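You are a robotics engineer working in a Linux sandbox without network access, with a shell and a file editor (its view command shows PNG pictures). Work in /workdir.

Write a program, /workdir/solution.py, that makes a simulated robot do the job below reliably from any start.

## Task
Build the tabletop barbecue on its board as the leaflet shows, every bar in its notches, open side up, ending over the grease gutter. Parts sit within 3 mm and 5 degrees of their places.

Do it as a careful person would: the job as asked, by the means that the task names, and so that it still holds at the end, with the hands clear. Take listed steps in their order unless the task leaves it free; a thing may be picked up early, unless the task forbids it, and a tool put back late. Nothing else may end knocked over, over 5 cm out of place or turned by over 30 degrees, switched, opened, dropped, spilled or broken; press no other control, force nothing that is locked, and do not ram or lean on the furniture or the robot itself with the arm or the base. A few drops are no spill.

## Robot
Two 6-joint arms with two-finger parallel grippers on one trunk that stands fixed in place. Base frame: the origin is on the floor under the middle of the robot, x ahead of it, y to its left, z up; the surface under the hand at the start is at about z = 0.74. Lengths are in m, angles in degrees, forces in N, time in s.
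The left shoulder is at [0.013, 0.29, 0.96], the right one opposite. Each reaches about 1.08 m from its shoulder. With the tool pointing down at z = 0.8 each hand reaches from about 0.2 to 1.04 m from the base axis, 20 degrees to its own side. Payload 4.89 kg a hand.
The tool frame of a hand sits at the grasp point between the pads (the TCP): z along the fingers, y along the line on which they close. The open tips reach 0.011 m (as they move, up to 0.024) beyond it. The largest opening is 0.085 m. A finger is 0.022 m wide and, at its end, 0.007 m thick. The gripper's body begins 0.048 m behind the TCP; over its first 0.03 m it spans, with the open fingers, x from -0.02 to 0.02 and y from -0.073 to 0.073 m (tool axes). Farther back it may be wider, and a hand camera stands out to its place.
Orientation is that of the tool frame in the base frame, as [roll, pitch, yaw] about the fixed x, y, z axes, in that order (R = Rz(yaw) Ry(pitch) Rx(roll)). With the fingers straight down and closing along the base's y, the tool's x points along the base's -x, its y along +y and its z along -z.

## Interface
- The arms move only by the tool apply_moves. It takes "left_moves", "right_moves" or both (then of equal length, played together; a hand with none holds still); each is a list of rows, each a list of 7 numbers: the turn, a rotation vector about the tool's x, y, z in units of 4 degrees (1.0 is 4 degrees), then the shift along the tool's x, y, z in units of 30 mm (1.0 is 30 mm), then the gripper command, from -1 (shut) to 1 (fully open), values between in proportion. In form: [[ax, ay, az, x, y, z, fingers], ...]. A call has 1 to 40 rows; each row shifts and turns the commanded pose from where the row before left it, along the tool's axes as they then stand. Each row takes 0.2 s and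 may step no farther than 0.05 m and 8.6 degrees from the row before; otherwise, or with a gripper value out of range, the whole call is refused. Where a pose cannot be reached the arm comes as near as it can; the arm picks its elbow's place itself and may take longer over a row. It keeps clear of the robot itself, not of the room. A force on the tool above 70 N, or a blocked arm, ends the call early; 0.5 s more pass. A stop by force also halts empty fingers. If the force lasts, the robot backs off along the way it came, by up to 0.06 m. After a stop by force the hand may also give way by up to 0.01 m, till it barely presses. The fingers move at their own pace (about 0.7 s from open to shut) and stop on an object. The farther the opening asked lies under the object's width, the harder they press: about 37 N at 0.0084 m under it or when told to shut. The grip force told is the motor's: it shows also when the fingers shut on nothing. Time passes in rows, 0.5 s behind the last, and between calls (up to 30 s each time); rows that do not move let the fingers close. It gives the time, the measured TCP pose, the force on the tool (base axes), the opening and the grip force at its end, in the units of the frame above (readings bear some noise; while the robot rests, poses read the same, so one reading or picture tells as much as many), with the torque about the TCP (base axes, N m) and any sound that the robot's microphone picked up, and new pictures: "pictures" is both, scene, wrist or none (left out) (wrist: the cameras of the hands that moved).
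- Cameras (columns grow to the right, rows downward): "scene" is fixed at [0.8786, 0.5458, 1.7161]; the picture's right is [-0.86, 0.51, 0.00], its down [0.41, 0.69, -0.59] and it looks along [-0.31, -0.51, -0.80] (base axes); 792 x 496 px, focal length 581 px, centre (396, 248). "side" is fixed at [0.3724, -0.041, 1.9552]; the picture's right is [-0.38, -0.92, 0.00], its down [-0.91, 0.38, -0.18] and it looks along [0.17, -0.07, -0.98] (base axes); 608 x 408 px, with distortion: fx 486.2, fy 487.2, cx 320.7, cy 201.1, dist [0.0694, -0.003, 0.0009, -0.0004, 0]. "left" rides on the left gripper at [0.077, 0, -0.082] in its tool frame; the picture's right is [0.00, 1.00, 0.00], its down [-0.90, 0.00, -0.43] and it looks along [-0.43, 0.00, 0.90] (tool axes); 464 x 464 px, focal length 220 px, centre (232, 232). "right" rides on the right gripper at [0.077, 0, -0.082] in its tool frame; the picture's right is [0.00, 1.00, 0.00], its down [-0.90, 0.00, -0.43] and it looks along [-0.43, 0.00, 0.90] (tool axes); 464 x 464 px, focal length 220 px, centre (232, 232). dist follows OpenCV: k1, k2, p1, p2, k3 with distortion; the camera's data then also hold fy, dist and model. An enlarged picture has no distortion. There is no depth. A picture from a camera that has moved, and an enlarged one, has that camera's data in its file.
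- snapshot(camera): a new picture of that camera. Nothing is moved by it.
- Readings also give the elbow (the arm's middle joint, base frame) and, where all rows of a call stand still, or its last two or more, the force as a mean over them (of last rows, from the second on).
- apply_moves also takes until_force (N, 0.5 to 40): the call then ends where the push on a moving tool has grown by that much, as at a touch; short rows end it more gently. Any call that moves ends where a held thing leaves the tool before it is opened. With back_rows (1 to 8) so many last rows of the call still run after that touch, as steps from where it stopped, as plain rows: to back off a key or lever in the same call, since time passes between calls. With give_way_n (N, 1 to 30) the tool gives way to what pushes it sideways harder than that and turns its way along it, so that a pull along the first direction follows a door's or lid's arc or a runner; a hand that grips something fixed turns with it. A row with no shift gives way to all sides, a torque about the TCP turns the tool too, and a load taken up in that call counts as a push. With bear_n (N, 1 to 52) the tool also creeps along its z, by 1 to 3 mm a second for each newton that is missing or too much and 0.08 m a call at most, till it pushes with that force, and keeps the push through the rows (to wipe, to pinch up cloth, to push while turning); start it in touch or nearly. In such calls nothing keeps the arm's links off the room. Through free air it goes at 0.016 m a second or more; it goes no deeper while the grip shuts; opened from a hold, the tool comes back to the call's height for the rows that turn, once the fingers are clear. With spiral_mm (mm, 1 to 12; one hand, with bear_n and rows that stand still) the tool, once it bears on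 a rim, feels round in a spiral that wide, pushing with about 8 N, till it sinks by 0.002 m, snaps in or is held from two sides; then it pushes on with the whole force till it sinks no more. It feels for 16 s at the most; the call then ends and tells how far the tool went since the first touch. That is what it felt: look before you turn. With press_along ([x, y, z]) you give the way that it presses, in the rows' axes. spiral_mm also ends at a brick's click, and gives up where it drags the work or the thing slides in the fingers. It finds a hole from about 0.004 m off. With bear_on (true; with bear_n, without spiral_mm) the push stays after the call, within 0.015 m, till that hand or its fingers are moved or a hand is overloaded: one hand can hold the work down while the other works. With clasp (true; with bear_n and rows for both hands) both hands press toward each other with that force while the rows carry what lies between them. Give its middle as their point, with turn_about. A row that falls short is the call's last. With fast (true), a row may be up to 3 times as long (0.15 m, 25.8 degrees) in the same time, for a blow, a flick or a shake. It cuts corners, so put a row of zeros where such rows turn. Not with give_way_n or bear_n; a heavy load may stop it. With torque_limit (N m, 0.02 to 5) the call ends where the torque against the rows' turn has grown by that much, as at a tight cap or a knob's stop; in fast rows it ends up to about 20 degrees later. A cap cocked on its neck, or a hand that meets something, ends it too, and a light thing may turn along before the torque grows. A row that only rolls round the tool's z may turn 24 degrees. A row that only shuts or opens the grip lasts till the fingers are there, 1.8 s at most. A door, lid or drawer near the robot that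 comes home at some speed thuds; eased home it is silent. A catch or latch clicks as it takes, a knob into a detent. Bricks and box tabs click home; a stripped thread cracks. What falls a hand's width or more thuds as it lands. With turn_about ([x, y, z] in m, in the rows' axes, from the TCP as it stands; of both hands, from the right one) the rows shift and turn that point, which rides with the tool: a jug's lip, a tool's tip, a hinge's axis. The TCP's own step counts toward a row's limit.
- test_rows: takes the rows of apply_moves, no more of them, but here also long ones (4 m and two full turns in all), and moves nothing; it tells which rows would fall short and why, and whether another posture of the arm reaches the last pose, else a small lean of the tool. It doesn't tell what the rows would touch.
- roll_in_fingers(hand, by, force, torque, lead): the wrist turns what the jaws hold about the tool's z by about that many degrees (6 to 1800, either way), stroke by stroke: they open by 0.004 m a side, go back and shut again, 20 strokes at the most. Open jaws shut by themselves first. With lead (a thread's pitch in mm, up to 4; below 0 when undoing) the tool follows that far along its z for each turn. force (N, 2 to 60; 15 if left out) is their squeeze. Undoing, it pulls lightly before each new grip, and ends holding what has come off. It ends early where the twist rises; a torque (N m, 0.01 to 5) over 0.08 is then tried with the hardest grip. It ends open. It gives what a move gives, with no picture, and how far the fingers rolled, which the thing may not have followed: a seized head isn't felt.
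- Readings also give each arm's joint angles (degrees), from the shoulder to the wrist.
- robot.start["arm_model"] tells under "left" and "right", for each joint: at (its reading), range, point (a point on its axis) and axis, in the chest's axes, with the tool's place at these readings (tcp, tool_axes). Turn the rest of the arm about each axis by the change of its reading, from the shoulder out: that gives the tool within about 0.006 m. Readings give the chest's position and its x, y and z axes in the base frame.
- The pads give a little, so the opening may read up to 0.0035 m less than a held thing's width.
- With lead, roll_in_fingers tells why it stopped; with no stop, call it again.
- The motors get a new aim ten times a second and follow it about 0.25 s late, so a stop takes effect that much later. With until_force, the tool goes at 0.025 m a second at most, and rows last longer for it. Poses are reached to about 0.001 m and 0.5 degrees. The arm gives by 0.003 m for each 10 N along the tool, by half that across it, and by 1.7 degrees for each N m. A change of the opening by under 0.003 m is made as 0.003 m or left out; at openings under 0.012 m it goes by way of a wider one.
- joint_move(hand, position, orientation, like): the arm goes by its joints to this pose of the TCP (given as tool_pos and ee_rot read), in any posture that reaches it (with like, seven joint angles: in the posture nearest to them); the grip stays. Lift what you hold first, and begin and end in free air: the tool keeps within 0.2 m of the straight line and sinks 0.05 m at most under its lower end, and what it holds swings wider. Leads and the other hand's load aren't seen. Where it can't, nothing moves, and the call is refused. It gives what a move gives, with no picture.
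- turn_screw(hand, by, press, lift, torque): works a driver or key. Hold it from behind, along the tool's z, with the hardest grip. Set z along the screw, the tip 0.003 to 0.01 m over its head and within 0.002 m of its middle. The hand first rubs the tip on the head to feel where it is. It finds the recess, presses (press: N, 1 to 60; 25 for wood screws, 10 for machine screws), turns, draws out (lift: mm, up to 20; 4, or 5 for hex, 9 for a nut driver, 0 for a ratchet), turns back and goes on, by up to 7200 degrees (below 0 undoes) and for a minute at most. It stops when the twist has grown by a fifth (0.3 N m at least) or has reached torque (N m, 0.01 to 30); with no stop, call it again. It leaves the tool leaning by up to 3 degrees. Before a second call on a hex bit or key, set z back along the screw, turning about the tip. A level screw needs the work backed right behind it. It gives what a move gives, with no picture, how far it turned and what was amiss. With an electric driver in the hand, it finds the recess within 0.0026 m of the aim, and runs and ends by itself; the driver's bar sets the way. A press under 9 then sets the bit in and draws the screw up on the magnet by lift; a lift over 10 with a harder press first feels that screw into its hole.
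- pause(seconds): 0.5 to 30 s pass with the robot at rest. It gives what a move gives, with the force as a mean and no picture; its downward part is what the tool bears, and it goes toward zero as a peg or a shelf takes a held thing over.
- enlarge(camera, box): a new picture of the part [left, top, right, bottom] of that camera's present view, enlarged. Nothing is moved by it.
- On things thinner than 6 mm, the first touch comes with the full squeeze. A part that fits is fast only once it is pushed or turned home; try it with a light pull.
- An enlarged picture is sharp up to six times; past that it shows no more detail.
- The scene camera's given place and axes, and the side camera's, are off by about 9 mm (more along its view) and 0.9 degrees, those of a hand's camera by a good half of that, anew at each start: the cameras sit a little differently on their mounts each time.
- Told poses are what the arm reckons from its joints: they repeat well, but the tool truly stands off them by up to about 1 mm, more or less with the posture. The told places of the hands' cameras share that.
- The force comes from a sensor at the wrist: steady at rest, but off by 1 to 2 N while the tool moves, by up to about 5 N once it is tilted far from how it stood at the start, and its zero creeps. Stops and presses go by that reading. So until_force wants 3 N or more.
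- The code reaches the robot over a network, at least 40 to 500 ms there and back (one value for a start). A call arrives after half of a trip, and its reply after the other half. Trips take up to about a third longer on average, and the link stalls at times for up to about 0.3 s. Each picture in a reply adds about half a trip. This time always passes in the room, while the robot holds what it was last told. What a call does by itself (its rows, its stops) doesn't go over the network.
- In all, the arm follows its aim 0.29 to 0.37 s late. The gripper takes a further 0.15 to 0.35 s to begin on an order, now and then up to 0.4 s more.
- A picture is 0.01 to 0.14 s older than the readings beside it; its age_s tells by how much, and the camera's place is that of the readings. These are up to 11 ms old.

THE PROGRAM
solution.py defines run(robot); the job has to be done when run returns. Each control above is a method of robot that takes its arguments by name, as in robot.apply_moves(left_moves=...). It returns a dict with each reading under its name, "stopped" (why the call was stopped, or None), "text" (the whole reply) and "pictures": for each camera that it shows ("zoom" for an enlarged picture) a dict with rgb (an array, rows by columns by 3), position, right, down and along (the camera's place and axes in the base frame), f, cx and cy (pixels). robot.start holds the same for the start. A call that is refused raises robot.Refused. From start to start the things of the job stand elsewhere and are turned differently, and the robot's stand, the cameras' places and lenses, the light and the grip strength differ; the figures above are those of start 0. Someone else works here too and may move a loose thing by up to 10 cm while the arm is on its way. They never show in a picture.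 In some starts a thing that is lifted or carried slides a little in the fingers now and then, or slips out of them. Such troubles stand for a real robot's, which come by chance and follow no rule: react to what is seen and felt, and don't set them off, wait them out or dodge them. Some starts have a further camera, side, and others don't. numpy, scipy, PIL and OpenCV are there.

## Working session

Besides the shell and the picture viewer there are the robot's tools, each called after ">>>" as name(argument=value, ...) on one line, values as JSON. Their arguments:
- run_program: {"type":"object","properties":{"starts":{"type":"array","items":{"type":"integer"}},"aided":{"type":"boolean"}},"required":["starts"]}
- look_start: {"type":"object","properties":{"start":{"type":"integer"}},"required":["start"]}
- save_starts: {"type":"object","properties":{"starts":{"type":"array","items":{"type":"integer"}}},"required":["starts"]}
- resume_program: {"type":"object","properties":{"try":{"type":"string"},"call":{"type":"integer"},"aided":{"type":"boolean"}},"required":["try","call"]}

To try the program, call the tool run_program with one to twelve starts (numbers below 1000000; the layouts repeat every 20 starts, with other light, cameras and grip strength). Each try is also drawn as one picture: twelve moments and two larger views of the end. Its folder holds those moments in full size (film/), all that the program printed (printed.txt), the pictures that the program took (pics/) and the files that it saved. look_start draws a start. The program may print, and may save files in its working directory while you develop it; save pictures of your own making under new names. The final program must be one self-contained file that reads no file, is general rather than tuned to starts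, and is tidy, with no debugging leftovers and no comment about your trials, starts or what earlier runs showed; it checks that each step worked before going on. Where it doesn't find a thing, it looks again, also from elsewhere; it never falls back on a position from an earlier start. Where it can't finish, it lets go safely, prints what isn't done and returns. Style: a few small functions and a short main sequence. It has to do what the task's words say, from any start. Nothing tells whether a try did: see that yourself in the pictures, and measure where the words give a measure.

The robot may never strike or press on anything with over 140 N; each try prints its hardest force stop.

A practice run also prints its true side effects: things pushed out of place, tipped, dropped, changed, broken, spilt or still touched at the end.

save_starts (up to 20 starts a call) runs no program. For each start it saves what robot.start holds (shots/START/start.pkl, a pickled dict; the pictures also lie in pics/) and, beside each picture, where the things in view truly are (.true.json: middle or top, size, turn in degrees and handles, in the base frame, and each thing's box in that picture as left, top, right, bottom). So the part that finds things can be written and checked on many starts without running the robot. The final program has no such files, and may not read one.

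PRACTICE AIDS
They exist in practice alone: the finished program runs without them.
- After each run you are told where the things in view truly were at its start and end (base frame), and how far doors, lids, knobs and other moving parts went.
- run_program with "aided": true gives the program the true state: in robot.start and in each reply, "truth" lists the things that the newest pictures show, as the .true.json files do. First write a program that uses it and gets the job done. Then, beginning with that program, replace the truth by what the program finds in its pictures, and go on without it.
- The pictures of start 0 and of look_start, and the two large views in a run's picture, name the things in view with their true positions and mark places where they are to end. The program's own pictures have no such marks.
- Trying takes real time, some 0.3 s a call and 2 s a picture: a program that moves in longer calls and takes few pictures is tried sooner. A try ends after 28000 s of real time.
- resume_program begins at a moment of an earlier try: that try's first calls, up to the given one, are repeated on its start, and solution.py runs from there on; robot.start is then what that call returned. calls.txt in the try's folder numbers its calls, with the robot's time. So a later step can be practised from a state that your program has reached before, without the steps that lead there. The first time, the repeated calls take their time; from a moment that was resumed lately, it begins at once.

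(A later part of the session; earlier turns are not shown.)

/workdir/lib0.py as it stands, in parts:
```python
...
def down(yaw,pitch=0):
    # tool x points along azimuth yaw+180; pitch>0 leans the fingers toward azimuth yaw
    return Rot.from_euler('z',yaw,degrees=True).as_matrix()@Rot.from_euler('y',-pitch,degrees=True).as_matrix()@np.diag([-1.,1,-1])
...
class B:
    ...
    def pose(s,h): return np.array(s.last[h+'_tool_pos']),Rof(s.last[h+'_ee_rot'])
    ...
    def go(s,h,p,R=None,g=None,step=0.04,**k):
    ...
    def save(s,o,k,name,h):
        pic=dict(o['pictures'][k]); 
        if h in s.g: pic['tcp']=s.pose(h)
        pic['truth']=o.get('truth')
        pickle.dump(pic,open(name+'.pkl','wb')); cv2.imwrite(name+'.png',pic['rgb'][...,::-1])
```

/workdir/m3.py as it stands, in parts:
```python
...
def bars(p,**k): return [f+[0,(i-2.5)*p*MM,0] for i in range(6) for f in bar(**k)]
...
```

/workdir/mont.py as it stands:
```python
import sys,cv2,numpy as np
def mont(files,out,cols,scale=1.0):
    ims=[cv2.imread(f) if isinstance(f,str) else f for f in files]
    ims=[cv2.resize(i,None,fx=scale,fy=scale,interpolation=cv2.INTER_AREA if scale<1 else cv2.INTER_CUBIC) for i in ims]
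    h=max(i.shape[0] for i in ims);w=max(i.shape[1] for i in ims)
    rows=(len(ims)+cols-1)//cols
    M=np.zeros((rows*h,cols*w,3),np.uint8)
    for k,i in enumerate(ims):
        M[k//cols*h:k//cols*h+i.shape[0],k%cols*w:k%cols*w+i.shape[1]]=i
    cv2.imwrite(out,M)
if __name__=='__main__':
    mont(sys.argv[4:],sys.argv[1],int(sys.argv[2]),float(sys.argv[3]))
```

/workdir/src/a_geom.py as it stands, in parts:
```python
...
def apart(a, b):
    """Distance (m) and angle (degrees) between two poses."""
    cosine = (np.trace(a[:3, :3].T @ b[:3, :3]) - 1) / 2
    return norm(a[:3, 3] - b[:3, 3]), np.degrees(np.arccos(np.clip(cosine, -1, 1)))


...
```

View /workdir/v/a.png

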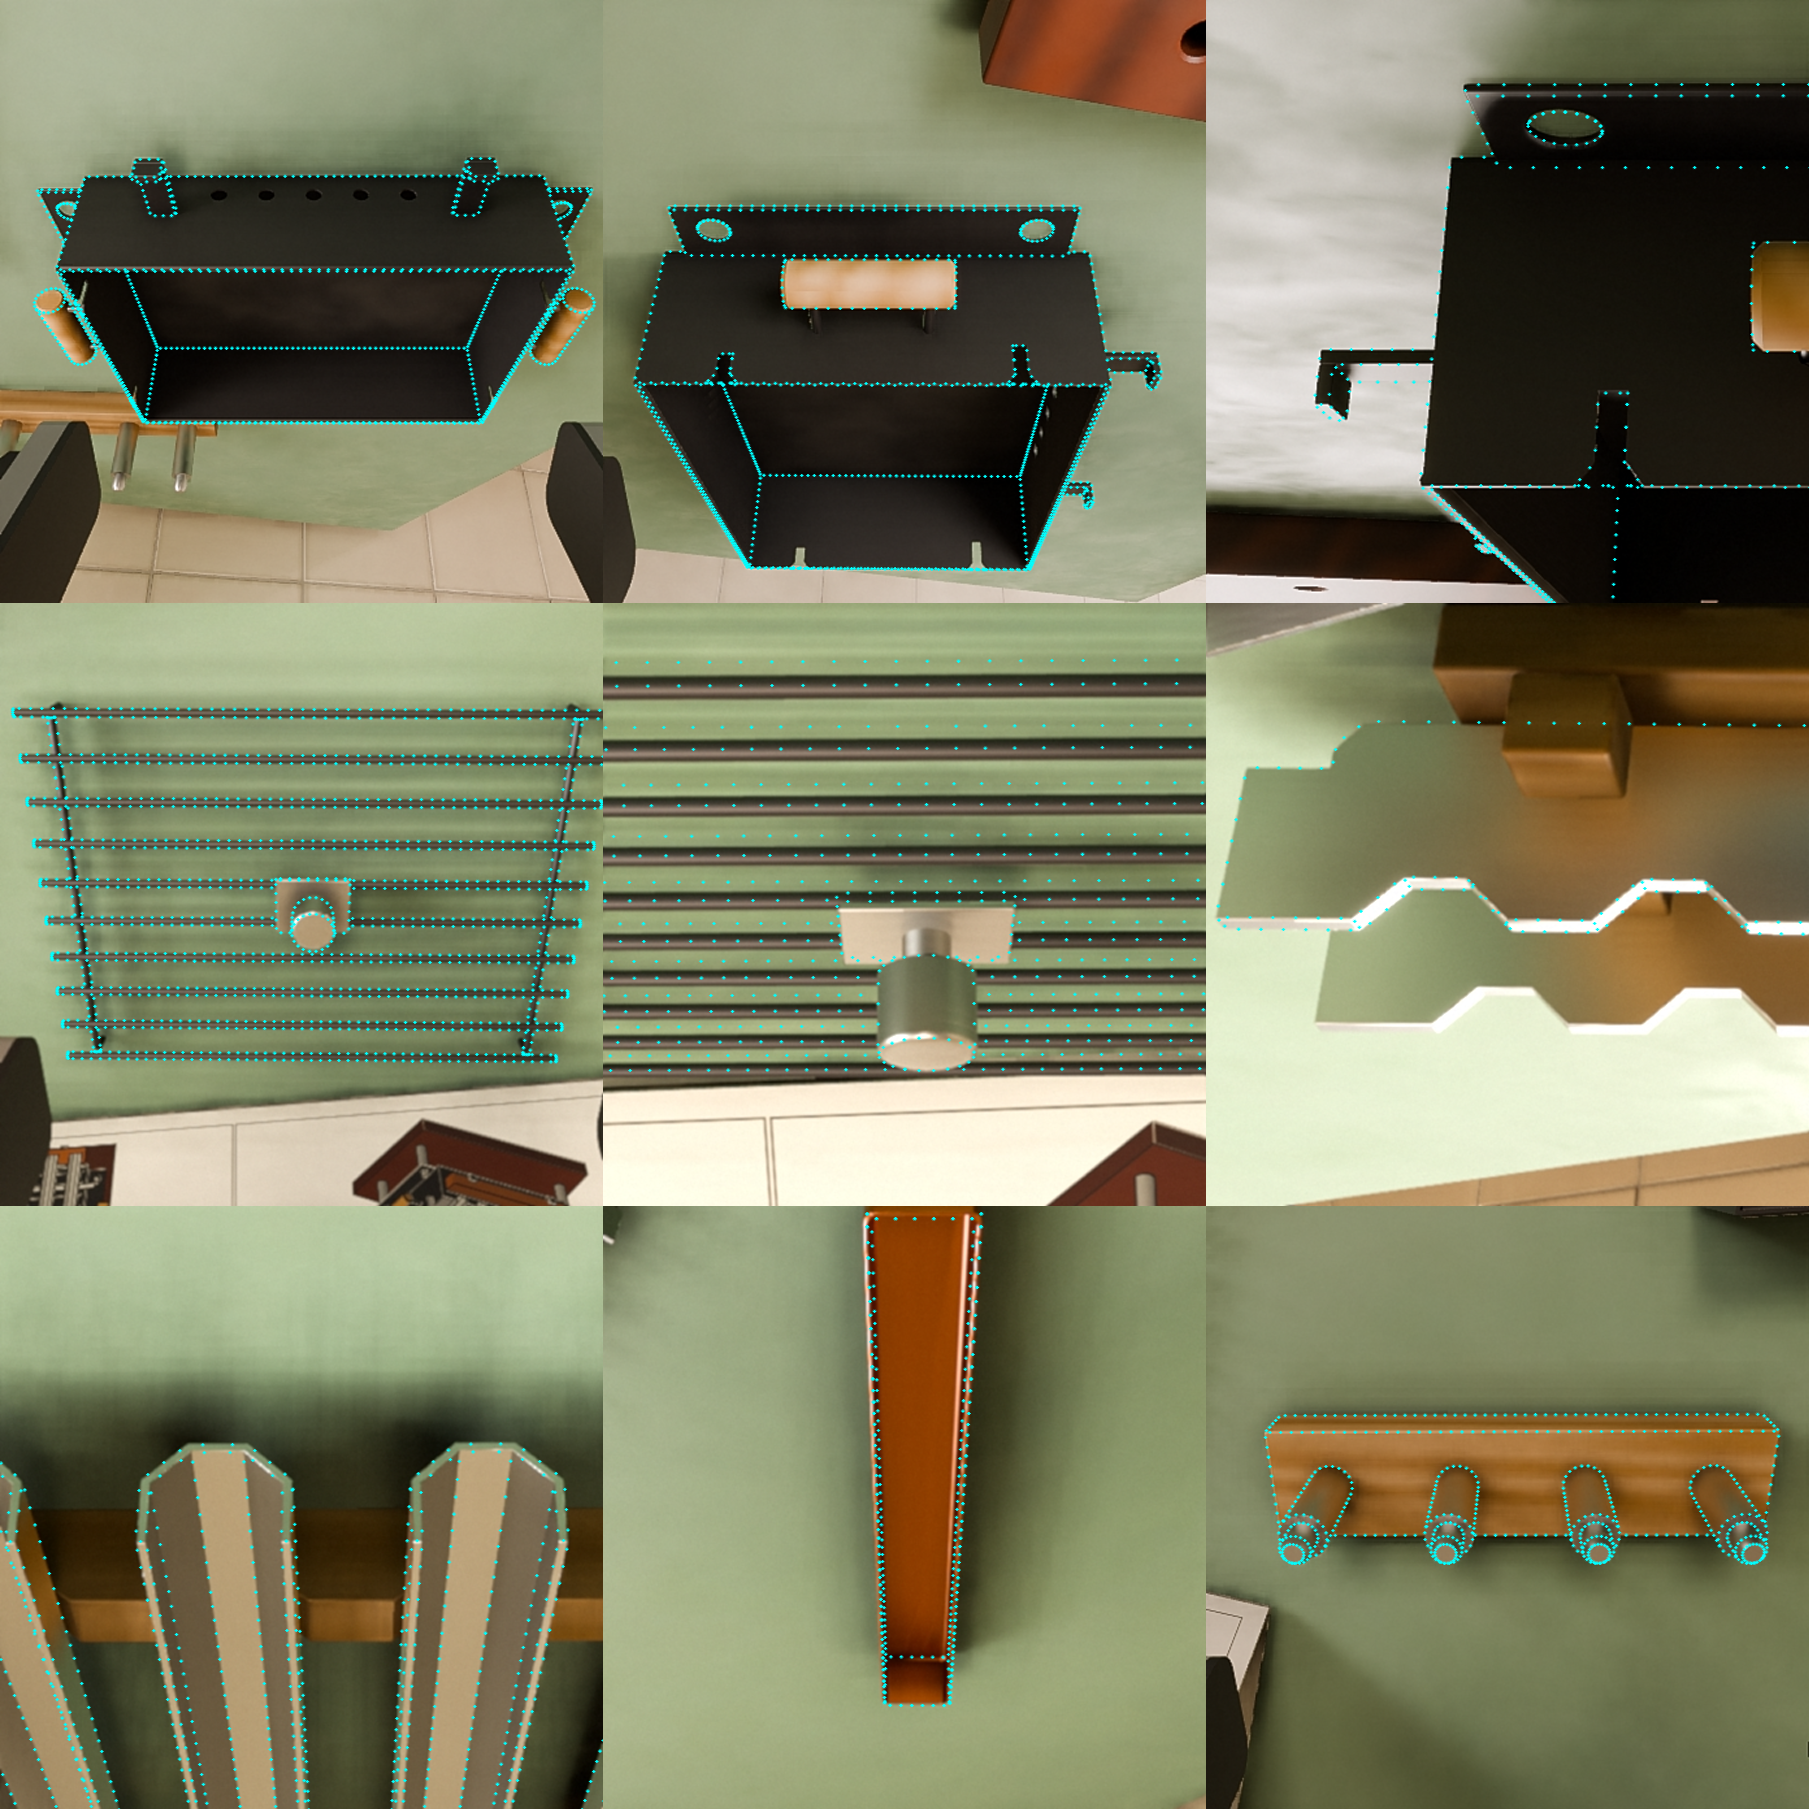

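View /workdir/v/b.png

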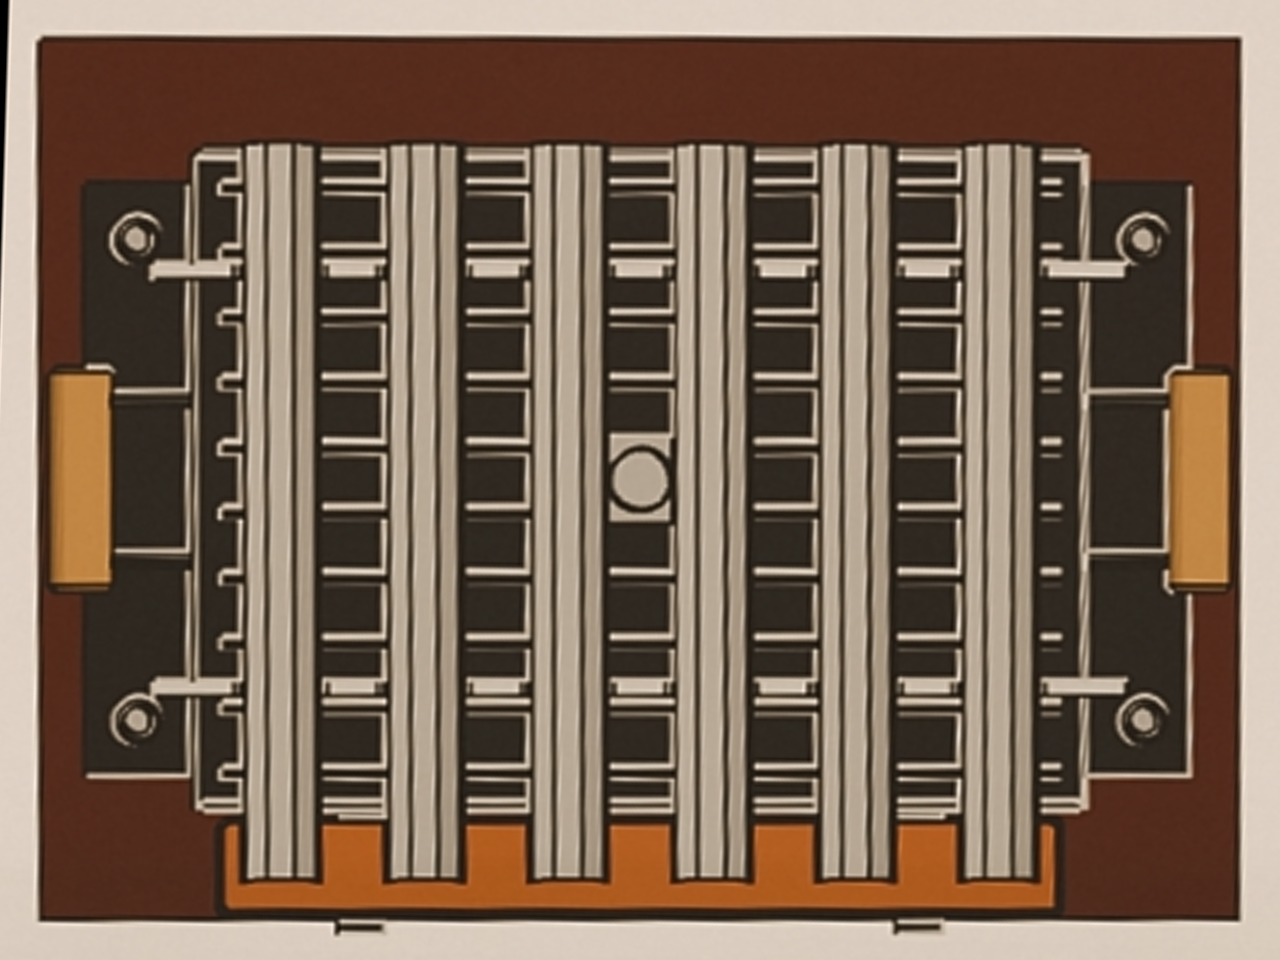

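```bash
cd /workdir
cat lib0.py > solution.py; sed -i "s/^        print('go'.*$//; s/; cv2.imwrite(name.*$//" solution.py; cat >> solution.py <<'E'
def run(robot):
    b=B(robot); truth=robot.start['truth']
    C=[t for t in truth if 'board' in t['name']][0]['centre']
    def shot(h,p,R,name):
        rows=b.rows(h,p,R,1,0.048)+[[0,0,0,0,0,0,1]]*2
        b.last=o=robot.apply_moves(**{h+'_moves':rows},pictures='wrist'); b.save(o,h,name,h)
        if o['stopped']: print(name,o['stopped'])
    b.go('right',[0.45,-0.55,1.03],down(0))
    for h,s in (('left',1),('right',-1)):
        for i,(x,y,pit) in enumerate([(.5,.52,0),(.8,.56,10),(.65,.42,0),(.8,.32,10),(.5,.28,0),(.65,.16,0),(.78,.06,10),(.5,.03,0)]):
            shot(h,[x,s*y,1.02],down(0,pit),f's_{h}{i}')
        for i,(yaw,z) in enumerate([(-90,.96),(0,.88),(90,.96)]):
            shot(h,[C[0],C[1],z],down(yaw-s*25),f'c_{h}{i}')
        if s>0: b.go(h,[0.45,0.55,1.03],down(0))
    pickle.dump(truth,open('truth.pkl','wb'))
E
```

```text
(no output)
```

>>> run_program(starts=[21,23,25,27,29,30,31,32,35,36,37,39], aided=true)

```text
start 21: the program ran to its end; ended at 66 s after 24 calls; force stops 0; side effects: none; picture: runs/005_start21/film.png
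truly, at the start (base frame, m): grill board middle [0.521, 0.014, 0.752], turned -92.0 degrees; grill leg middle [0.875, 0.383, 0.781], turned -119.0 degrees; grill leg middle [0.852, 0.341, 0.781], turned -119.0 degrees; grill leg middle [0.828, 0.299, 0.781], turned -119.0 degrees; grill leg middle [0.805, 0.258, 0.781], turned -119.0 degrees; black firebox middle [0.464, 0.331, 0.769], turned -168.0 degrees; coal grate middle [0.743, 0.093, 0.759], turned -94.0 degrees; notched rail middle [0.601, -0.463, 0.769], turned 7.0 degrees; notched rail middle [0.607, -0.507, 0.769], turned 7.0 degrees; grill bar middle [0.725, -0.208, 0.759], turned -89.0 degrees; grill bar middle [0.645, -0.246, 0.76], turned -90.0 degrees; grill bar middle [0.491, -0.281, 0.748], turned 18.0 degrees; grill bar middle [0.645, -0.318, 0.76], turned -90.0 degrees; grill bar middle [0.619, -0.594, 0.748], turned -104.0 degrees; grill bar middle [0.645, -0.39, 0.76], turned -90.0 degrees; copper grease gutter middle [0.814, -0.397, 0.75], turned 100.0 degrees
truly, at the end (base frame, m): grill board middle [0.521, 0.014, 0.752], turned -92.0 degrees; grill leg middle [0.875, 0.383, 0.781], turned -119.0 degrees; grill leg middle [0.852, 0.341, 0.781], turned -119.0 degrees; grill leg middle [0.828, 0.299, 0.781], turned -119.0 degrees; grill leg middle [0.805, 0.258, 0.781], turned -119.0 degrees; black firebox middle [0.464, 0.331, 0.769], turned -168.0 degrees; coal grate middle [0.743, 0.093, 0.759], turned -94.0 degrees; notched rail middle [0.601, -0.463, 0.769], turned 7.0 degrees; notched rail middle [0.607, -0.507, 0.769], turned 7.0 degrees; grill bar middle [0.725, -0.208, 0.759], turned -89.0 degrees; grill bar middle [0.645, -0.246, 0.76], turned -90.0 degrees; grill bar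 middle [0.491, -0.281, 0.748], turned 18.0 degrees; grill bar middle [0.645, -0.318, 0.76], turned -90.0 degrees; grill bar middle [0.619, -0.594, 0.748], turned -104.0 degrees; grill bar middle [0.645, -0.39, 0.76], turned -90.0 degrees; copper grease gutter middle [0.814, -0.397, 0.75], turned 100.0 degrees

start 23: the program ran to its end; ended at 65 s after 24 calls; force stops 0; side effects: none; picture: runs/005_start23/film.png
truly, at the start (base frame, m): grill board middle [0.641, -0.11, 0.752], turned -99.0 degrees; grill leg middle [0.832, 0.281, 0.781], turned -72.0 degrees; grill leg middle [0.847, 0.236, 0.781], turned -72.0 degrees; grill leg middle [0.861, 0.19, 0.781], turned -72.0 degrees; grill leg middle [0.876, 0.144, 0.781], turned -72.0 degrees; black firebox middle [0.613, 0.238, 0.769], turned -175.0 degrees; coal grate middle [0.865, -0.1, 0.759], turned -90.0 degrees; notched rail middle [0.701, -0.592, 0.769], turned 30.0 degrees; notched rail middle [0.723, -0.63, 0.769], turned 30.0 degrees; grill bar middle [0.727, -0.311, 0.76], turned -89.0 degrees; grill bar middle [0.728, -0.347, 0.76], turned -89.0 degrees; grill bar middle [0.728, -0.383, 0.76], turned -89.0 degrees; grill bar middle [0.728, -0.419, 0.76], turned -89.0 degrees; grill bar middle [0.729, -0.455, 0.76], turned -89.0 degrees; grill bar middle [0.729, -0.491, 0.76], turned -89.0 degrees; copper grease gutter middle [0.885, -0.431, 0.75], turned -73.0 degrees
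truly, at the end (base frame, m): grill board middle [0.641, -0.11, 0.752], turned -99.0 degrees; grill leg middle [0.832, 0.281, 0.781], turned -72.0 degrees; grill leg middle [0.847, 0.236, 0.781], turned -72.0 degrees; grill leg middle [0.861, 0.19, 0.781], turned -72.0 degrees; grill leg middle [0.876, 0.144, 0.781], turned -72.0 degrees; black firebox middle [0.613, 0.238, 0.769], turned -175.0 degrees; coal grate middle [0.865, -0.1, 0.759], turned -90.0 degrees; notched rail middle [0.701, -0.592, 0.769], turned 30.0 degrees; notched rail middle [0.723, -0.63, 0.769], turned 30.0 degrees; grill bar middle [0.727, -0.311, 0.76], turned -89.0 degrees; grill bar middle [0.728, -0.347, 0.76], turned -89.0 degrees; grill bar middle [0.728, -0.383, 0.76], turned -89.0 degrees; grill bar middle [0.728, -0.419, 0.76], turned -89.0 degrees; grill bar middle [0.729, -0.455, 0.76], turned -89.0 degrees; grill bar middle [0.729, -0.491, 0.76], turned -89.0 degrees; copper grease gutter middle [0.885, -0.431, 0.75], turned -73.0 degrees

start 25: the program ran to its end; ended at 65 s after 24 calls; force stops 0; side effects: none; picture: runs/005_start25/film.png
truly, at the start (base frame, m): grill board middle [0.503, 0.088, 0.752], turned -87.0 degrees; grill leg middle [0.787, 0.394, 0.781], turned -79.0 degrees; grill leg middle [0.796, 0.347, 0.781], turned -79.0 degrees; grill leg middle [0.806, 0.3, 0.781], turned -79.0 degrees; grill leg middle [0.815, 0.253, 0.781], turned -79.0 degrees; black firebox middle [0.598, 0.472, 0.769], turned -93.0 degrees; coal grate middle [0.746, 0.051, 0.759], turned -87.0 degrees; notched rail middle [0.548, -0.395, 0.769], turned 7.0 degrees; notched rail middle [0.553, -0.438, 0.769], turned 7.0 degrees; grill bar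 middle [0.611, -0.116, 0.76], turned -93.0 degrees; grill bar middle [0.609, -0.152, 0.76], turned -93.0 degrees; grill bar middle [0.607, -0.188, 0.76], turned -93.0 degrees; grill bar middle [0.605, -0.224, 0.76], turned -93.0 degrees; grill bar middle [0.603, -0.26, 0.76], turned -93.0 degrees; grill bar middle [0.601, -0.296, 0.76], turned -93.0 degrees; copper grease gutter middle [0.786, -0.197, 0.75], turned -98.0 degrees
truly, at the end (base frame, m): grill board middle [0.503, 0.088, 0.752], turned -87.0 degrees; grill leg middle [0.787, 0.394, 0.781], turned -79.0 degrees; grill leg middle [0.796, 0.347, 0.781], turned -79.0 degrees; grill leg middle [0.806, 0.3, 0.781], turned -79.0 degrees; grill leg middle [0.815, 0.253, 0.781], turned -79.0 degrees; black firebox middle [0.598, 0.472, 0.769], turned -93.0 degrees; coal grate middle [0.746, 0.051, 0.759], turned -87.0 degrees; notched rail middle [0.548, -0.395, 0.769], turned 7.0 degrees; notched rail middle [0.553, -0.438, 0.769], turned 7.0 degrees; grill bar middle [0.611, -0.116, 0.76], turned -93.0 degrees; grill bar middle [0.609, -0.152, 0.76], turned -93.0 degrees; grill bar middle [0.607, -0.188, 0.76], turned -93.0 degrees; grill bar middle [0.605, -0.224, 0.76], turned -93.0 degrees; grill bar middle [0.603, -0.26, 0.76], turned -93.0 degrees; grill bar middle [0.601, -0.296, 0.76], turned -93.0 degrees; copper grease gutter middle [0.786, -0.197, 0.75], turned -98.0 degrees

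start 27: the program ran to its end; ended at 77 s after 24 calls; force stops 0; side effects: none; picture: runs/005_start27/film.png
truly, at the start (base frame, m): grill board middle [0.538, 0.086, 0.752], turned -12.0 degrees; grill leg middle [0.763, 0.432, 0.781], turned -87.0 degrees; grill leg middle [0.766, 0.384, 0.781], turned -87.0 degrees; grill leg middle [0.768, 0.337, 0.781], turned -87.0 degrees; grill leg middle [0.771, 0.289, 0.781], turned -87.0 degrees; black firebox middle [0.557, 0.425, 0.769], turned -169.0 degrees; coal grate middle [0.814, 0.058, 0.759], turned -92.0 degrees; notched rail middle [0.658, -0.427, 0.769], turned 12.0 degrees; notched rail middle [0.667, -0.47, 0.769], turned 12.0 degrees; grill bar middle [0.719, -0.165, 0.76], turned -85.0 degrees; grill bar middle [0.736, -0.104, 0.748], turned 93.0 degrees; grill bar middle [0.725, -0.237, 0.76], turned -85.0 degrees; grill bar middle [0.729, -0.273, 0.76], turned -85.0 degrees; grill bar middle [0.732, -0.308, 0.76], turned -85.0 degrees; grill bar middle [0.556, -0.248, 0.748], turned -9.0 degrees; copper grease gutter middle [0.896, -0.319, 0.75], turned -98.0 degrees
truly, at the end (base frame, m): grill board middle [0.538, 0.086, 0.752], turned -12.0 degrees; grill leg middle [0.763, 0.432, 0.781], turned -87.0 degrees; grill leg middle [0.766, 0.384, 0.781], turned -87.0 degrees; grill leg middle [0.768, 0.337, 0.781], turned -87.0 degrees; grill leg middle [0.771, 0.289, 0.781], turned -87.0 degrees; black firebox middle [0.557, 0.425, 0.769], turned -169.0 degrees; coal grate middle [0.814, 0.058, 0.759], turned -92.0 degrees; notched rail middle [0.658, -0.427, 0.769], turned 12.0 degrees; notched rail middle [0.667, -0.47, 0.769], turned 12.0 degrees; grill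 bar middle [0.719, -0.165, 0.76], turned -85.0 degrees; grill bar middle [0.736, -0.104, 0.748], turned 93.0 degrees; grill bar middle [0.725, -0.237, 0.76], turned -85.0 degrees; grill bar middle [0.729, -0.273, 0.76], turned -85.0 degrees; grill bar middle [0.732, -0.308, 0.76], turned -85.0 degrees; grill bar middle [0.556, -0.248, 0.748], turned -9.0 degrees; copper grease gutter middle [0.896, -0.319, 0.75], turned -98.0 degrees

start 29: the program ran to its end; ended at 66 s after 24 calls; force stops 0; side effects: none; picture: runs/005_start29/film.png
truly, at the start (base frame, m): grill board middle [0.499, 0.05, 0.752], turned -102.0 degrees; grill leg middle [0.693, 0.512, 0.781], turned -86.0 degrees; grill leg middle [0.696, 0.464, 0.781], turned -86.0 degrees; grill leg middle [0.699, 0.416, 0.781], turned -86.0 degrees; grill leg middle [0.702, 0.368, 0.781], turned -86.0 degrees; black firebox middle [0.53, 0.418, 0.769], turned -87.0 degrees; coal grate middle [0.749, 0.073, 0.759], turned -84.0 degrees; notched rail middle [0.63, -0.413, 0.769], turned 0.0 degrees; notched rail middle [0.63, -0.457, 0.769], turned 0.0 degrees; grill bar middle [0.631, -0.17, 0.76], turned -93.0 degrees; grill bar middle [0.629, -0.206, 0.76], turned -93.0 degrees; grill bar middle [0.502, -0.291, 0.748], turned 178.0 degrees; grill bar middle [0.625, -0.278, 0.76], turned -93.0 degrees; grill bar middle [0.623, -0.314, 0.76], turned -93.0 degrees; grill bar middle [0.609, -0.524, 0.748], turned -77.0 degrees; copper grease gutter middle [0.85, -0.298, 0.75], turned -126.0 degrees
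truly, at the end (base frame, m): grill board middle [0.499, 0.05, 0.752], turned -102.0 degrees; grill leg middle [0.693, 0.512, 0.781], turned -86.0 degrees; grill leg middle [0.696, 0.464, 0.781], turned -86.0 degrees; grill leg middle [0.699, 0.416, 0.781], turned -86.0 degrees; grill leg middle [0.702, 0.368, 0.781], turned -86.0 degrees; black firebox middle [0.53, 0.418, 0.769], turned -87.0 degrees; coal grate middle [0.749, 0.073, 0.759], turned -84.0 degrees; notched rail middle [0.63, -0.413, 0.769], turned 0.0 degrees; notched rail middle [0.63, -0.457, 0.769], turned 0.0 degrees; grill bar middle [0.631, -0.17, 0.76], turned -93.0 degrees; grill bar middle [0.629, -0.206, 0.76], turned -93.0 degrees; grill bar middle [0.502, -0.291, 0.748], turned 178.0 degrees; grill bar middle [0.625, -0.278, 0.76], turned -93.0 degrees; grill bar middle [0.623, -0.314, 0.76], turned -93.0 degrees; grill bar middle [0.609, -0.524, 0.748], turned -77.0 degrees; copper grease gutter middle [0.85, -0.298, 0.75], turned -126.0 degrees

start 30: the program ran to its end; ended at 64 s after 24 calls; force stops 0; side effects: none; picture: runs/005_start30/film.png
truly, at the start (base frame, m): grill board middle [0.561, 0.114, 0.752], turned -115.0 degrees; grill leg middle [0.954, 0.445, 0.781], turned -104.0 degrees; grill leg middle [0.942, 0.399, 0.781], turned -104.0 degrees; grill leg middle [0.93, 0.352, 0.781], turned -104.0 degrees; grill leg middle [0.919, 0.306, 0.781], turned -104.0 degrees; black firebox middle [0.701, 0.535, 0.769], turned -70.0 degrees; coal grate middle [0.836, 0.144, 0.759], turned -92.0 degrees; notched rail middle [0.766, -0.425, 0.769], turned 3.0 degrees; notched rail middle [0.768, -0.469, 0.769], turned 3.0 degrees; grill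 bar middle [0.77, -0.113, 0.76], turned -95.0 degrees; grill bar middle [0.767, -0.149, 0.76], turned -95.0 degrees; grill bar middle [0.764, -0.185, 0.76], turned -95.0 degrees; grill bar middle [0.761, -0.221, 0.76], turned -95.0 degrees; grill bar middle [0.758, -0.257, 0.76], turned -95.0 degrees; grill bar middle [0.604, -0.233, 0.748], turned 174.0 degrees; copper grease gutter middle [0.9, -0.274, 0.75], turned 95.0 degrees
truly, at the end (base frame, m): grill board middle [0.561, 0.114, 0.752], turned -115.0 degrees; grill leg middle [0.954, 0.445, 0.781], turned -104.0 degrees; grill leg middle [0.942, 0.399, 0.781], turned -104.0 degrees; grill leg middle [0.93, 0.352, 0.781], turned -104.0 degrees; grill leg middle [0.919, 0.306, 0.781], turned -104.0 degrees; black firebox middle [0.701, 0.535, 0.769], turned -70.0 degrees; coal grate middle [0.836, 0.144, 0.759], turned -92.0 degrees; notched rail middle [0.766, -0.425, 0.769], turned 3.0 degrees; notched rail middle [0.768, -0.469, 0.769], turned 3.0 degrees; grill bar middle [0.77, -0.113, 0.76], turned -95.0 degrees; grill bar middle [0.767, -0.149, 0.76], turned -95.0 degrees; grill bar middle [0.764, -0.185, 0.76], turned -95.0 degrees; grill bar middle [0.761, -0.221, 0.76], turned -95.0 degrees; grill bar middle [0.758, -0.257, 0.76], turned -95.0 degrees; grill bar middle [0.604, -0.233, 0.748], turned 174.0 degrees; copper grease gutter middle [0.9, -0.274, 0.75], turned 95.0 degrees

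start 31: the program ran to its end; ended at 68 s after 24 calls; force stops 0; side effects: none; picture: runs/005_start31/film.png
truly, at the start (base frame, m): grill board middle [0.65, -0.05, 0.752], turned -90.0 degrees; grill leg middle [0.87, 0.247, 0.781], turned -84.0 degrees; grill leg middle [0.875, 0.199, 0.781], turned -84.0 degrees; grill leg middle [0.88, 0.151, 0.781], turned -84.0 degrees; grill leg middle [0.885, 0.103, 0.781], turned -84.0 degrees; black firebox middle [0.702, 0.336, 0.769], turned 80.0 degrees; coal grate middle [0.86, -0.073, 0.759], turned -85.0 degrees; notched rail middle [0.748, -0.54, 0.769], turned 5.0 degrees; notched rail middle [0.751, -0.584, 0.769], turned 5.0 degrees; grill bar middle [0.729, -0.241, 0.76], turned -89.0 degrees; grill bar middle [0.729, -0.277, 0.76], turned -89.0 degrees; grill bar middle [0.59, -0.314, 0.748], turned -174.0 degrees; grill bar middle [0.731, -0.349, 0.76], turned -89.0 degrees; grill bar middle [0.732, -0.385, 0.76], turned -89.0 degrees; grill bar middle [0.733, -0.421, 0.76], turned -89.0 degrees; copper grease gutter middle [0.978, -0.344, 0.75], turned -28.0 degrees
truly, at the end (base frame, m): grill board middle [0.65, -0.05, 0.752], turned -90.0 degrees; grill leg middle [0.87, 0.247, 0.781], turned -84.0 degrees; grill leg middle [0.875, 0.199, 0.781], turned -84.0 degrees; grill leg middle [0.88, 0.151, 0.781], turned -84.0 degrees; grill leg middle [0.885, 0.103, 0.781], turned -84.0 degrees; black firebox middle [0.702, 0.336, 0.769], turned 80.0 degrees; coal grate middle [0.86, -0.073, 0.759], turned -85.0 degrees; notched rail middle [0.748, -0.54, 0.769], turned 5.0 degrees; notched rail middle [0.751, -0.584, 0.769], turned 5.0 degrees; grill bar middle [0.729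, -0.241, 0.76], turned -89.0 degrees; grill bar middle [0.729, -0.277, 0.76], turned -89.0 degrees; grill bar middle [0.59, -0.314, 0.748], turned -174.0 degrees; grill bar middle [0.731, -0.349, 0.76], turned -89.0 degrees; grill bar middle [0.732, -0.385, 0.76], turned -89.0 degrees; grill bar middle [0.733, -0.421, 0.76], turned -89.0 degrees; copper grease gutter middle [0.978, -0.344, 0.75], turned -28.0 degrees

start 32: the program ran to its end; ended at 64 s after 24 calls; force stops 0; side effects: none; picture: runs/005_start32/film.png
truly, at the start (base frame, m): grill board middle [0.468, 0.088, 0.752], turned -150.0 degrees; grill leg middle [0.737, 0.502, 0.781], turned -79.0 degrees; grill leg middle [0.746, 0.455, 0.781], turned -79.0 degrees; grill leg middle [0.755, 0.408, 0.781], turned -79.0 degrees; grill leg middle [0.764, 0.361, 0.781], turned -79.0 degrees; black firebox middle [0.516, 0.486, 0.769], turned 66.0 degrees; coal grate middle [0.749, 0.059, 0.759], turned -88.0 degrees; notched rail middle [0.672, -0.443, 0.769], turned -23.0 degrees; notched rail middle [0.654, -0.484, 0.769], turned -23.0 degrees; grill bar middle [0.641, -0.144, 0.76], turned -89.0 degrees; grill bar middle [0.641, -0.18, 0.76], turned -89.0 degrees; grill bar middle [0.507, -0.291, 0.748], turned 175.0 degrees; grill bar middle [0.643, -0.252, 0.76], turned -89.0 degrees; grill bar middle [0.644, -0.288, 0.76], turned -89.0 degrees; grill bar middle [0.644, -0.324, 0.76], turned -89.0 degrees; copper grease gutter middle [0.792, -0.224, 0.75], turned -77.0 degrees
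truly, at the end (base frame, m): grill board middle [0.468, 0.088, 0.752], turned -150.0 degrees; grill leg middle [0.737, 0.502, 0.781], turned -79.0 degrees; grill leg middle [0.746, 0.455, 0.781], turned -79.0 degrees; grill leg middle [0.755, 0.408, 0.781], turned -79.0 degrees; grill leg middle [0.764, 0.361, 0.781], turned -79.0 degrees; black firebox middle [0.516, 0.486, 0.769], turned 66.0 degrees; coal grate middle [0.749, 0.059, 0.759], turned -88.0 degrees; notched rail middle [0.672, -0.443, 0.769], turned -23.0 degrees; notched rail middle [0.654, -0.484, 0.769], turned -23.0 degrees; grill bar middle [0.641, -0.144, 0.76], turned -89.0 degrees; grill bar middle [0.641, -0.18, 0.76], turned -89.0 degrees; grill bar middle [0.507, -0.291, 0.748], turned 175.0 degrees; grill bar middle [0.643, -0.252, 0.76], turned -89.0 degrees; grill bar middle [0.644, -0.288, 0.76], turned -89.0 degrees; grill bar middle [0.644, -0.324, 0.76], turned -89.0 degrees; copper grease gutter middle [0.792, -0.224, 0.75], turned -77.0 degrees

start 35: the program ran to its end; ended at 64 s after 24 calls; force stops 0; side effects: none; picture: runs/005_start35/film.png
truly, at the start (base frame, m): grill board middle [0.537, 0.007, 0.752], turned -92.0 degrees; grill leg middle [0.791, 0.431, 0.781], turned -85.0 degrees; grill leg middle [0.795, 0.383, 0.781], turned -85.0 degrees; grill leg middle [0.8, 0.336, 0.781], turned -85.0 degrees; grill leg middle [0.804, 0.288, 0.781], turned -85.0 degrees; black firebox middle [0.56, 0.401, 0.769], turned -127.0 degrees; coal grate middle [0.76, 0.027, 0.759], turned -97.0 degrees; notched rail middle [0.591, -0.467, 0.769], turned 9.0 degrees; notched rail middle [0.597, -0.51, 0.769], turned 9.0 degrees; grill bar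 middle [0.615, -0.187, 0.76], turned -90.0 degrees; grill bar middle [0.615, -0.223, 0.76], turned -90.0 degrees; grill bar middle [0.487, -0.269, 0.748], turned -4.0 degrees; grill bar middle [0.616, -0.295, 0.76], turned -90.0 degrees; grill bar middle [0.87, -0.319, 0.748], turned 144.0 degrees; grill bar middle [0.616, -0.367, 0.76], turned -90.0 degrees; copper grease gutter middle [0.749, -0.281, 0.75], turned -92.0 degrees
truly, at the end (base frame, m): grill board middle [0.537, 0.007, 0.752], turned -92.0 degrees; grill leg middle [0.791, 0.431, 0.781], turned -85.0 degrees; grill leg middle [0.795, 0.383, 0.781], turned -85.0 degrees; grill leg middle [0.8, 0.336, 0.781], turned -85.0 degrees; grill leg middle [0.804, 0.288, 0.781], turned -85.0 degrees; black firebox middle [0.56, 0.401, 0.769], turned -127.0 degrees; coal grate middle [0.76, 0.027, 0.759], turned -97.0 degrees; notched rail middle [0.591, -0.467, 0.769], turned 9.0 degrees; notched rail middle [0.597, -0.51, 0.769], turned 9.0 degrees; grill bar middle [0.615, -0.187, 0.76], turned -90.0 degrees; grill bar middle [0.615, -0.223, 0.76], turned -90.0 degrees; grill bar middle [0.487, -0.269, 0.748], turned -4.0 degrees; grill bar middle [0.616, -0.295, 0.76], turned -90.0 degrees; grill bar middle [0.87, -0.319, 0.748], turned 144.0 degrees; grill bar middle [0.616, -0.367, 0.76], turned -90.0 degrees; copper grease gutter middle [0.749, -0.281, 0.75], turned -92.0 degrees

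start 36: the program ran to its end; ended at 67 s after 24 calls; force stops 0; side effects: none; picture: runs/005_start36/film.png
truly, at the start (base frame, m): grill board middle [0.545, 0.068, 0.752], turned -169.0 degrees; grill leg middle [0.768, 0.526, 0.781], turned -85.0 degrees; grill leg middle [0.773, 0.478, 0.781], turned -85.0 degrees; grill leg middle [0.777, 0.431, 0.781], turned -85.0 degrees; grill leg middle [0.781, 0.383, 0.781], turned -85.0 degrees; black firebox middle [0.523, 0.383, 0.769], turned -97.0 degrees; coal grate middle [0.816, 0.089, 0.759], turned -92.0 degrees; notched rail middle [0.548, -0.391, 0.769], turned -4.0 degrees; notched rail middle [0.545, -0.435, 0.769], turned -4.0 degrees; grill bar middle [0.704, -0.12, 0.76], turned -92.0 degrees; grill bar middle [0.703, -0.156, 0.76], turned -92.0 degrees; grill bar middle [0.702, -0.192, 0.76], turned -92.0 degrees; grill bar middle [0.7, -0.228, 0.76], turned -92.0 degrees; grill bar middle [0.699, -0.264, 0.76], turned -92.0 degrees; grill bar middle [0.698, -0.3, 0.76], turned -92.0 degrees; copper grease gutter middle [0.979, -0.243, 0.75], turned 60.0 degrees
truly, at the end (base frame, m): grill board middle [0.545, 0.068, 0.752], turned -169.0 degrees; grill leg middle [0.768, 0.526, 0.781], turned -85.0 degrees; grill leg middle [0.773, 0.478, 0.781], turned -85.0 degrees; grill leg middle [0.777, 0.431, 0.781], turned -85.0 degrees; grill leg middle [0.781, 0.383, 0.781], turned -85.0 degrees; black firebox middle [0.523, 0.383, 0.769], turned -97.0 degrees; coal grate middle [0.816, 0.089, 0.759], turned -92.0 degrees; notched rail middle [0.548, -0.391, 0.769], turned -4.0 degrees; notched rail middle [0.545, -0.435, 0.769], turned -4.0 degrees; grill bar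 middle [0.704, -0.12, 0.76], turned -92.0 degrees; grill bar middle [0.703, -0.156, 0.76], turned -92.0 degrees; grill bar middle [0.702, -0.192, 0.76], turned -92.0 degrees; grill bar middle [0.7, -0.228, 0.76], turned -92.0 degrees; grill bar middle [0.699, -0.264, 0.76], turned -92.0 degrees; grill bar middle [0.698, -0.3, 0.76], turned -92.0 degrees; copper grease gutter middle [0.979, -0.243, 0.75], turned 60.0 degrees

start 37: the program ran to its end; ended at 63 s after 24 calls; force stops 0; side effects: none; picture: runs/005_start37/film.png
truly, at the start (base frame, m): grill board middle [0.558, 0.186, 0.752], turned 92.0 degrees; grill leg middle [0.814, 0.608, 0.781], turned -92.0 degrees; grill leg middle [0.813, 0.56, 0.781], turned -92.0 degrees; grill leg middle [0.811, 0.512, 0.781], turned -92.0 degrees; grill leg middle [0.81, 0.464, 0.781], turned -92.0 degrees; black firebox middle [0.589, 0.528, 0.769], turned -100.0 degrees; coal grate middle [0.769, 0.122, 0.759], turned -88.0 degrees; notched rail middle [0.583, -0.313, 0.769], turned -5.0 degrees; notched rail middle [0.58, -0.357, 0.769], turned -5.0 degrees; grill bar middle [0.909, -0.093, 0.748], turned 87.0 degrees; grill bar middle [0.695, -0.096, 0.76], turned -90.0 degrees; grill bar middle [0.758, -0.015, 0.748], turned -87.0 degrees; grill bar middle [0.695, -0.42, 0.748], turned -90.0 degrees; grill bar middle [0.695, -0.204, 0.76], turned -90.0 degrees; grill bar middle [0.517, -0.051, 0.748], turned 87.0 degrees; copper grease gutter middle [0.919, -0.22, 0.75], turned 28.0 degrees
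truly, at the end (base frame, m): grill board middle [0.558, 0.186, 0.752], turned 92.0 degrees; grill leg middle [0.814, 0.608, 0.781], turned -92.0 degrees; grill leg middle [0.813, 0.56, 0.781], turned -92.0 degrees; grill leg middle [0.811, 0.512, 0.781], turned -92.0 degrees; grill leg middle [0.81, 0.464, 0.781], turned -92.0 degrees; black firebox middle [0.589, 0.528, 0.769], turned -100.0 degrees; coal grate middle [0.769, 0.122, 0.759], turned -88.0 degrees; notched rail middle [0.583, -0.313, 0.769], turned -5.0 degrees; notched rail middle [0.58, -0.357, 0.769], turned -5.0 degrees; grill bar middle [0.909, -0.093, 0.748], turned 87.0 degrees; grill bar middle [0.695, -0.096, 0.76], turned -90.0 degrees; grill bar middle [0.758, -0.015, 0.748], turned -87.0 degrees; grill bar middle [0.695, -0.42, 0.748], turned -90.0 degrees; grill bar middle [0.695, -0.204, 0.76], turned -90.0 degrees; grill bar middle [0.517, -0.051, 0.748], turned 87.0 degrees; copper grease gutter middle [0.919, -0.22, 0.75], turned 28.0 degrees

start 39: the program ran to its end; ended at 63 s after 24 calls; force stops 0; side effects: none; picture: runs/005_start39/film.png
truly, at the start (base frame, m): grill board middle [0.597, 0.033, 0.752], turned 4.0 degrees; grill leg middle [0.878, 0.336, 0.781], turned -83.0 degrees; grill leg middle [0.884, 0.288, 0.781], turned -83.0 degrees; grill leg middle [0.889, 0.24, 0.781], turned -83.0 degrees; grill leg middle [0.895, 0.193, 0.781], turned -83.0 degrees; black firebox middle [0.655, 0.385, 0.769], turned -151.0 degrees; coal grate middle [0.862, -0.04, 0.759], turned -90.0 degrees; notched rail middle [0.712, -0.482, 0.769], turned 2.0 degrees; notched rail middle [0.714, -0.526, 0.769], turned 2.0 degrees; grill bar middle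 [0.645, -0.164, 0.76], turned -78.0 degrees; grill bar middle [0.652, -0.199, 0.76], turned -78.0 degrees; grill bar middle [0.66, -0.235, 0.76], turned -78.0 degrees; grill bar middle [0.667, -0.27, 0.76], turned -78.0 degrees; grill bar middle [0.96, -0.361, 0.748], turned -16.0 degrees; grill bar middle [0.682, -0.34, 0.76], turned -78.0 degrees; copper grease gutter middle [0.846, -0.306, 0.75], turned -65.0 degrees
truly, at the end (base frame, m): grill board middle [0.597, 0.033, 0.752], turned 4.0 degrees; grill leg middle [0.878, 0.336, 0.781], turned -83.0 degrees; grill leg middle [0.884, 0.288, 0.781], turned -83.0 degrees; grill leg middle [0.889, 0.24, 0.781], turned -83.0 degrees; grill leg middle [0.895, 0.193, 0.781], turned -83.0 degrees; black firebox middle [0.655, 0.385, 0.769], turned -151.0 degrees; coal grate middle [0.862, -0.04, 0.759], turned -90.0 degrees; notched rail middle [0.712, -0.482, 0.769], turned 2.0 degrees; notched rail middle [0.714, -0.526, 0.769], turned 2.0 degrees; grill bar middle [0.645, -0.164, 0.76], turned -78.0 degrees; grill bar middle [0.652, -0.199, 0.76], turned -78.0 degrees; grill bar middle [0.66, -0.235, 0.76], turned -78.0 degrees; grill bar middle [0.667, -0.27, 0.76], turned -78.0 degrees; grill bar middle [0.96, -0.361, 0.748], turned -16.0 degrees; grill bar middle [0.682, -0.34, 0.76], turned -78.0 degrees; copper grease gutter middle [0.846, -0.306, 0.75], turned -65.0 degrees
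```

```bash
cd /workdir; python3 mont.py v/a.png 4 1 runs/005_start{21,23,25,27,30,31,32,37}/s_right2.png 2>/dev/null || python3 -c "
import pickle
from mont import *
L=[(s,'s_right2') for s in (21,23,27,30,31,32,36,37)]+[(37,'s_right6'),(32,'s_left2'),(30,'s_left3'),(31,'s_right3')]
mont([pickle.load(open(f'runs/005_start{s}/{n}.pkl','rb'))['rgb'][:360,:,::-1] for s,n in L],'v/a.png',4,1)"
```

```text
(no output)
```

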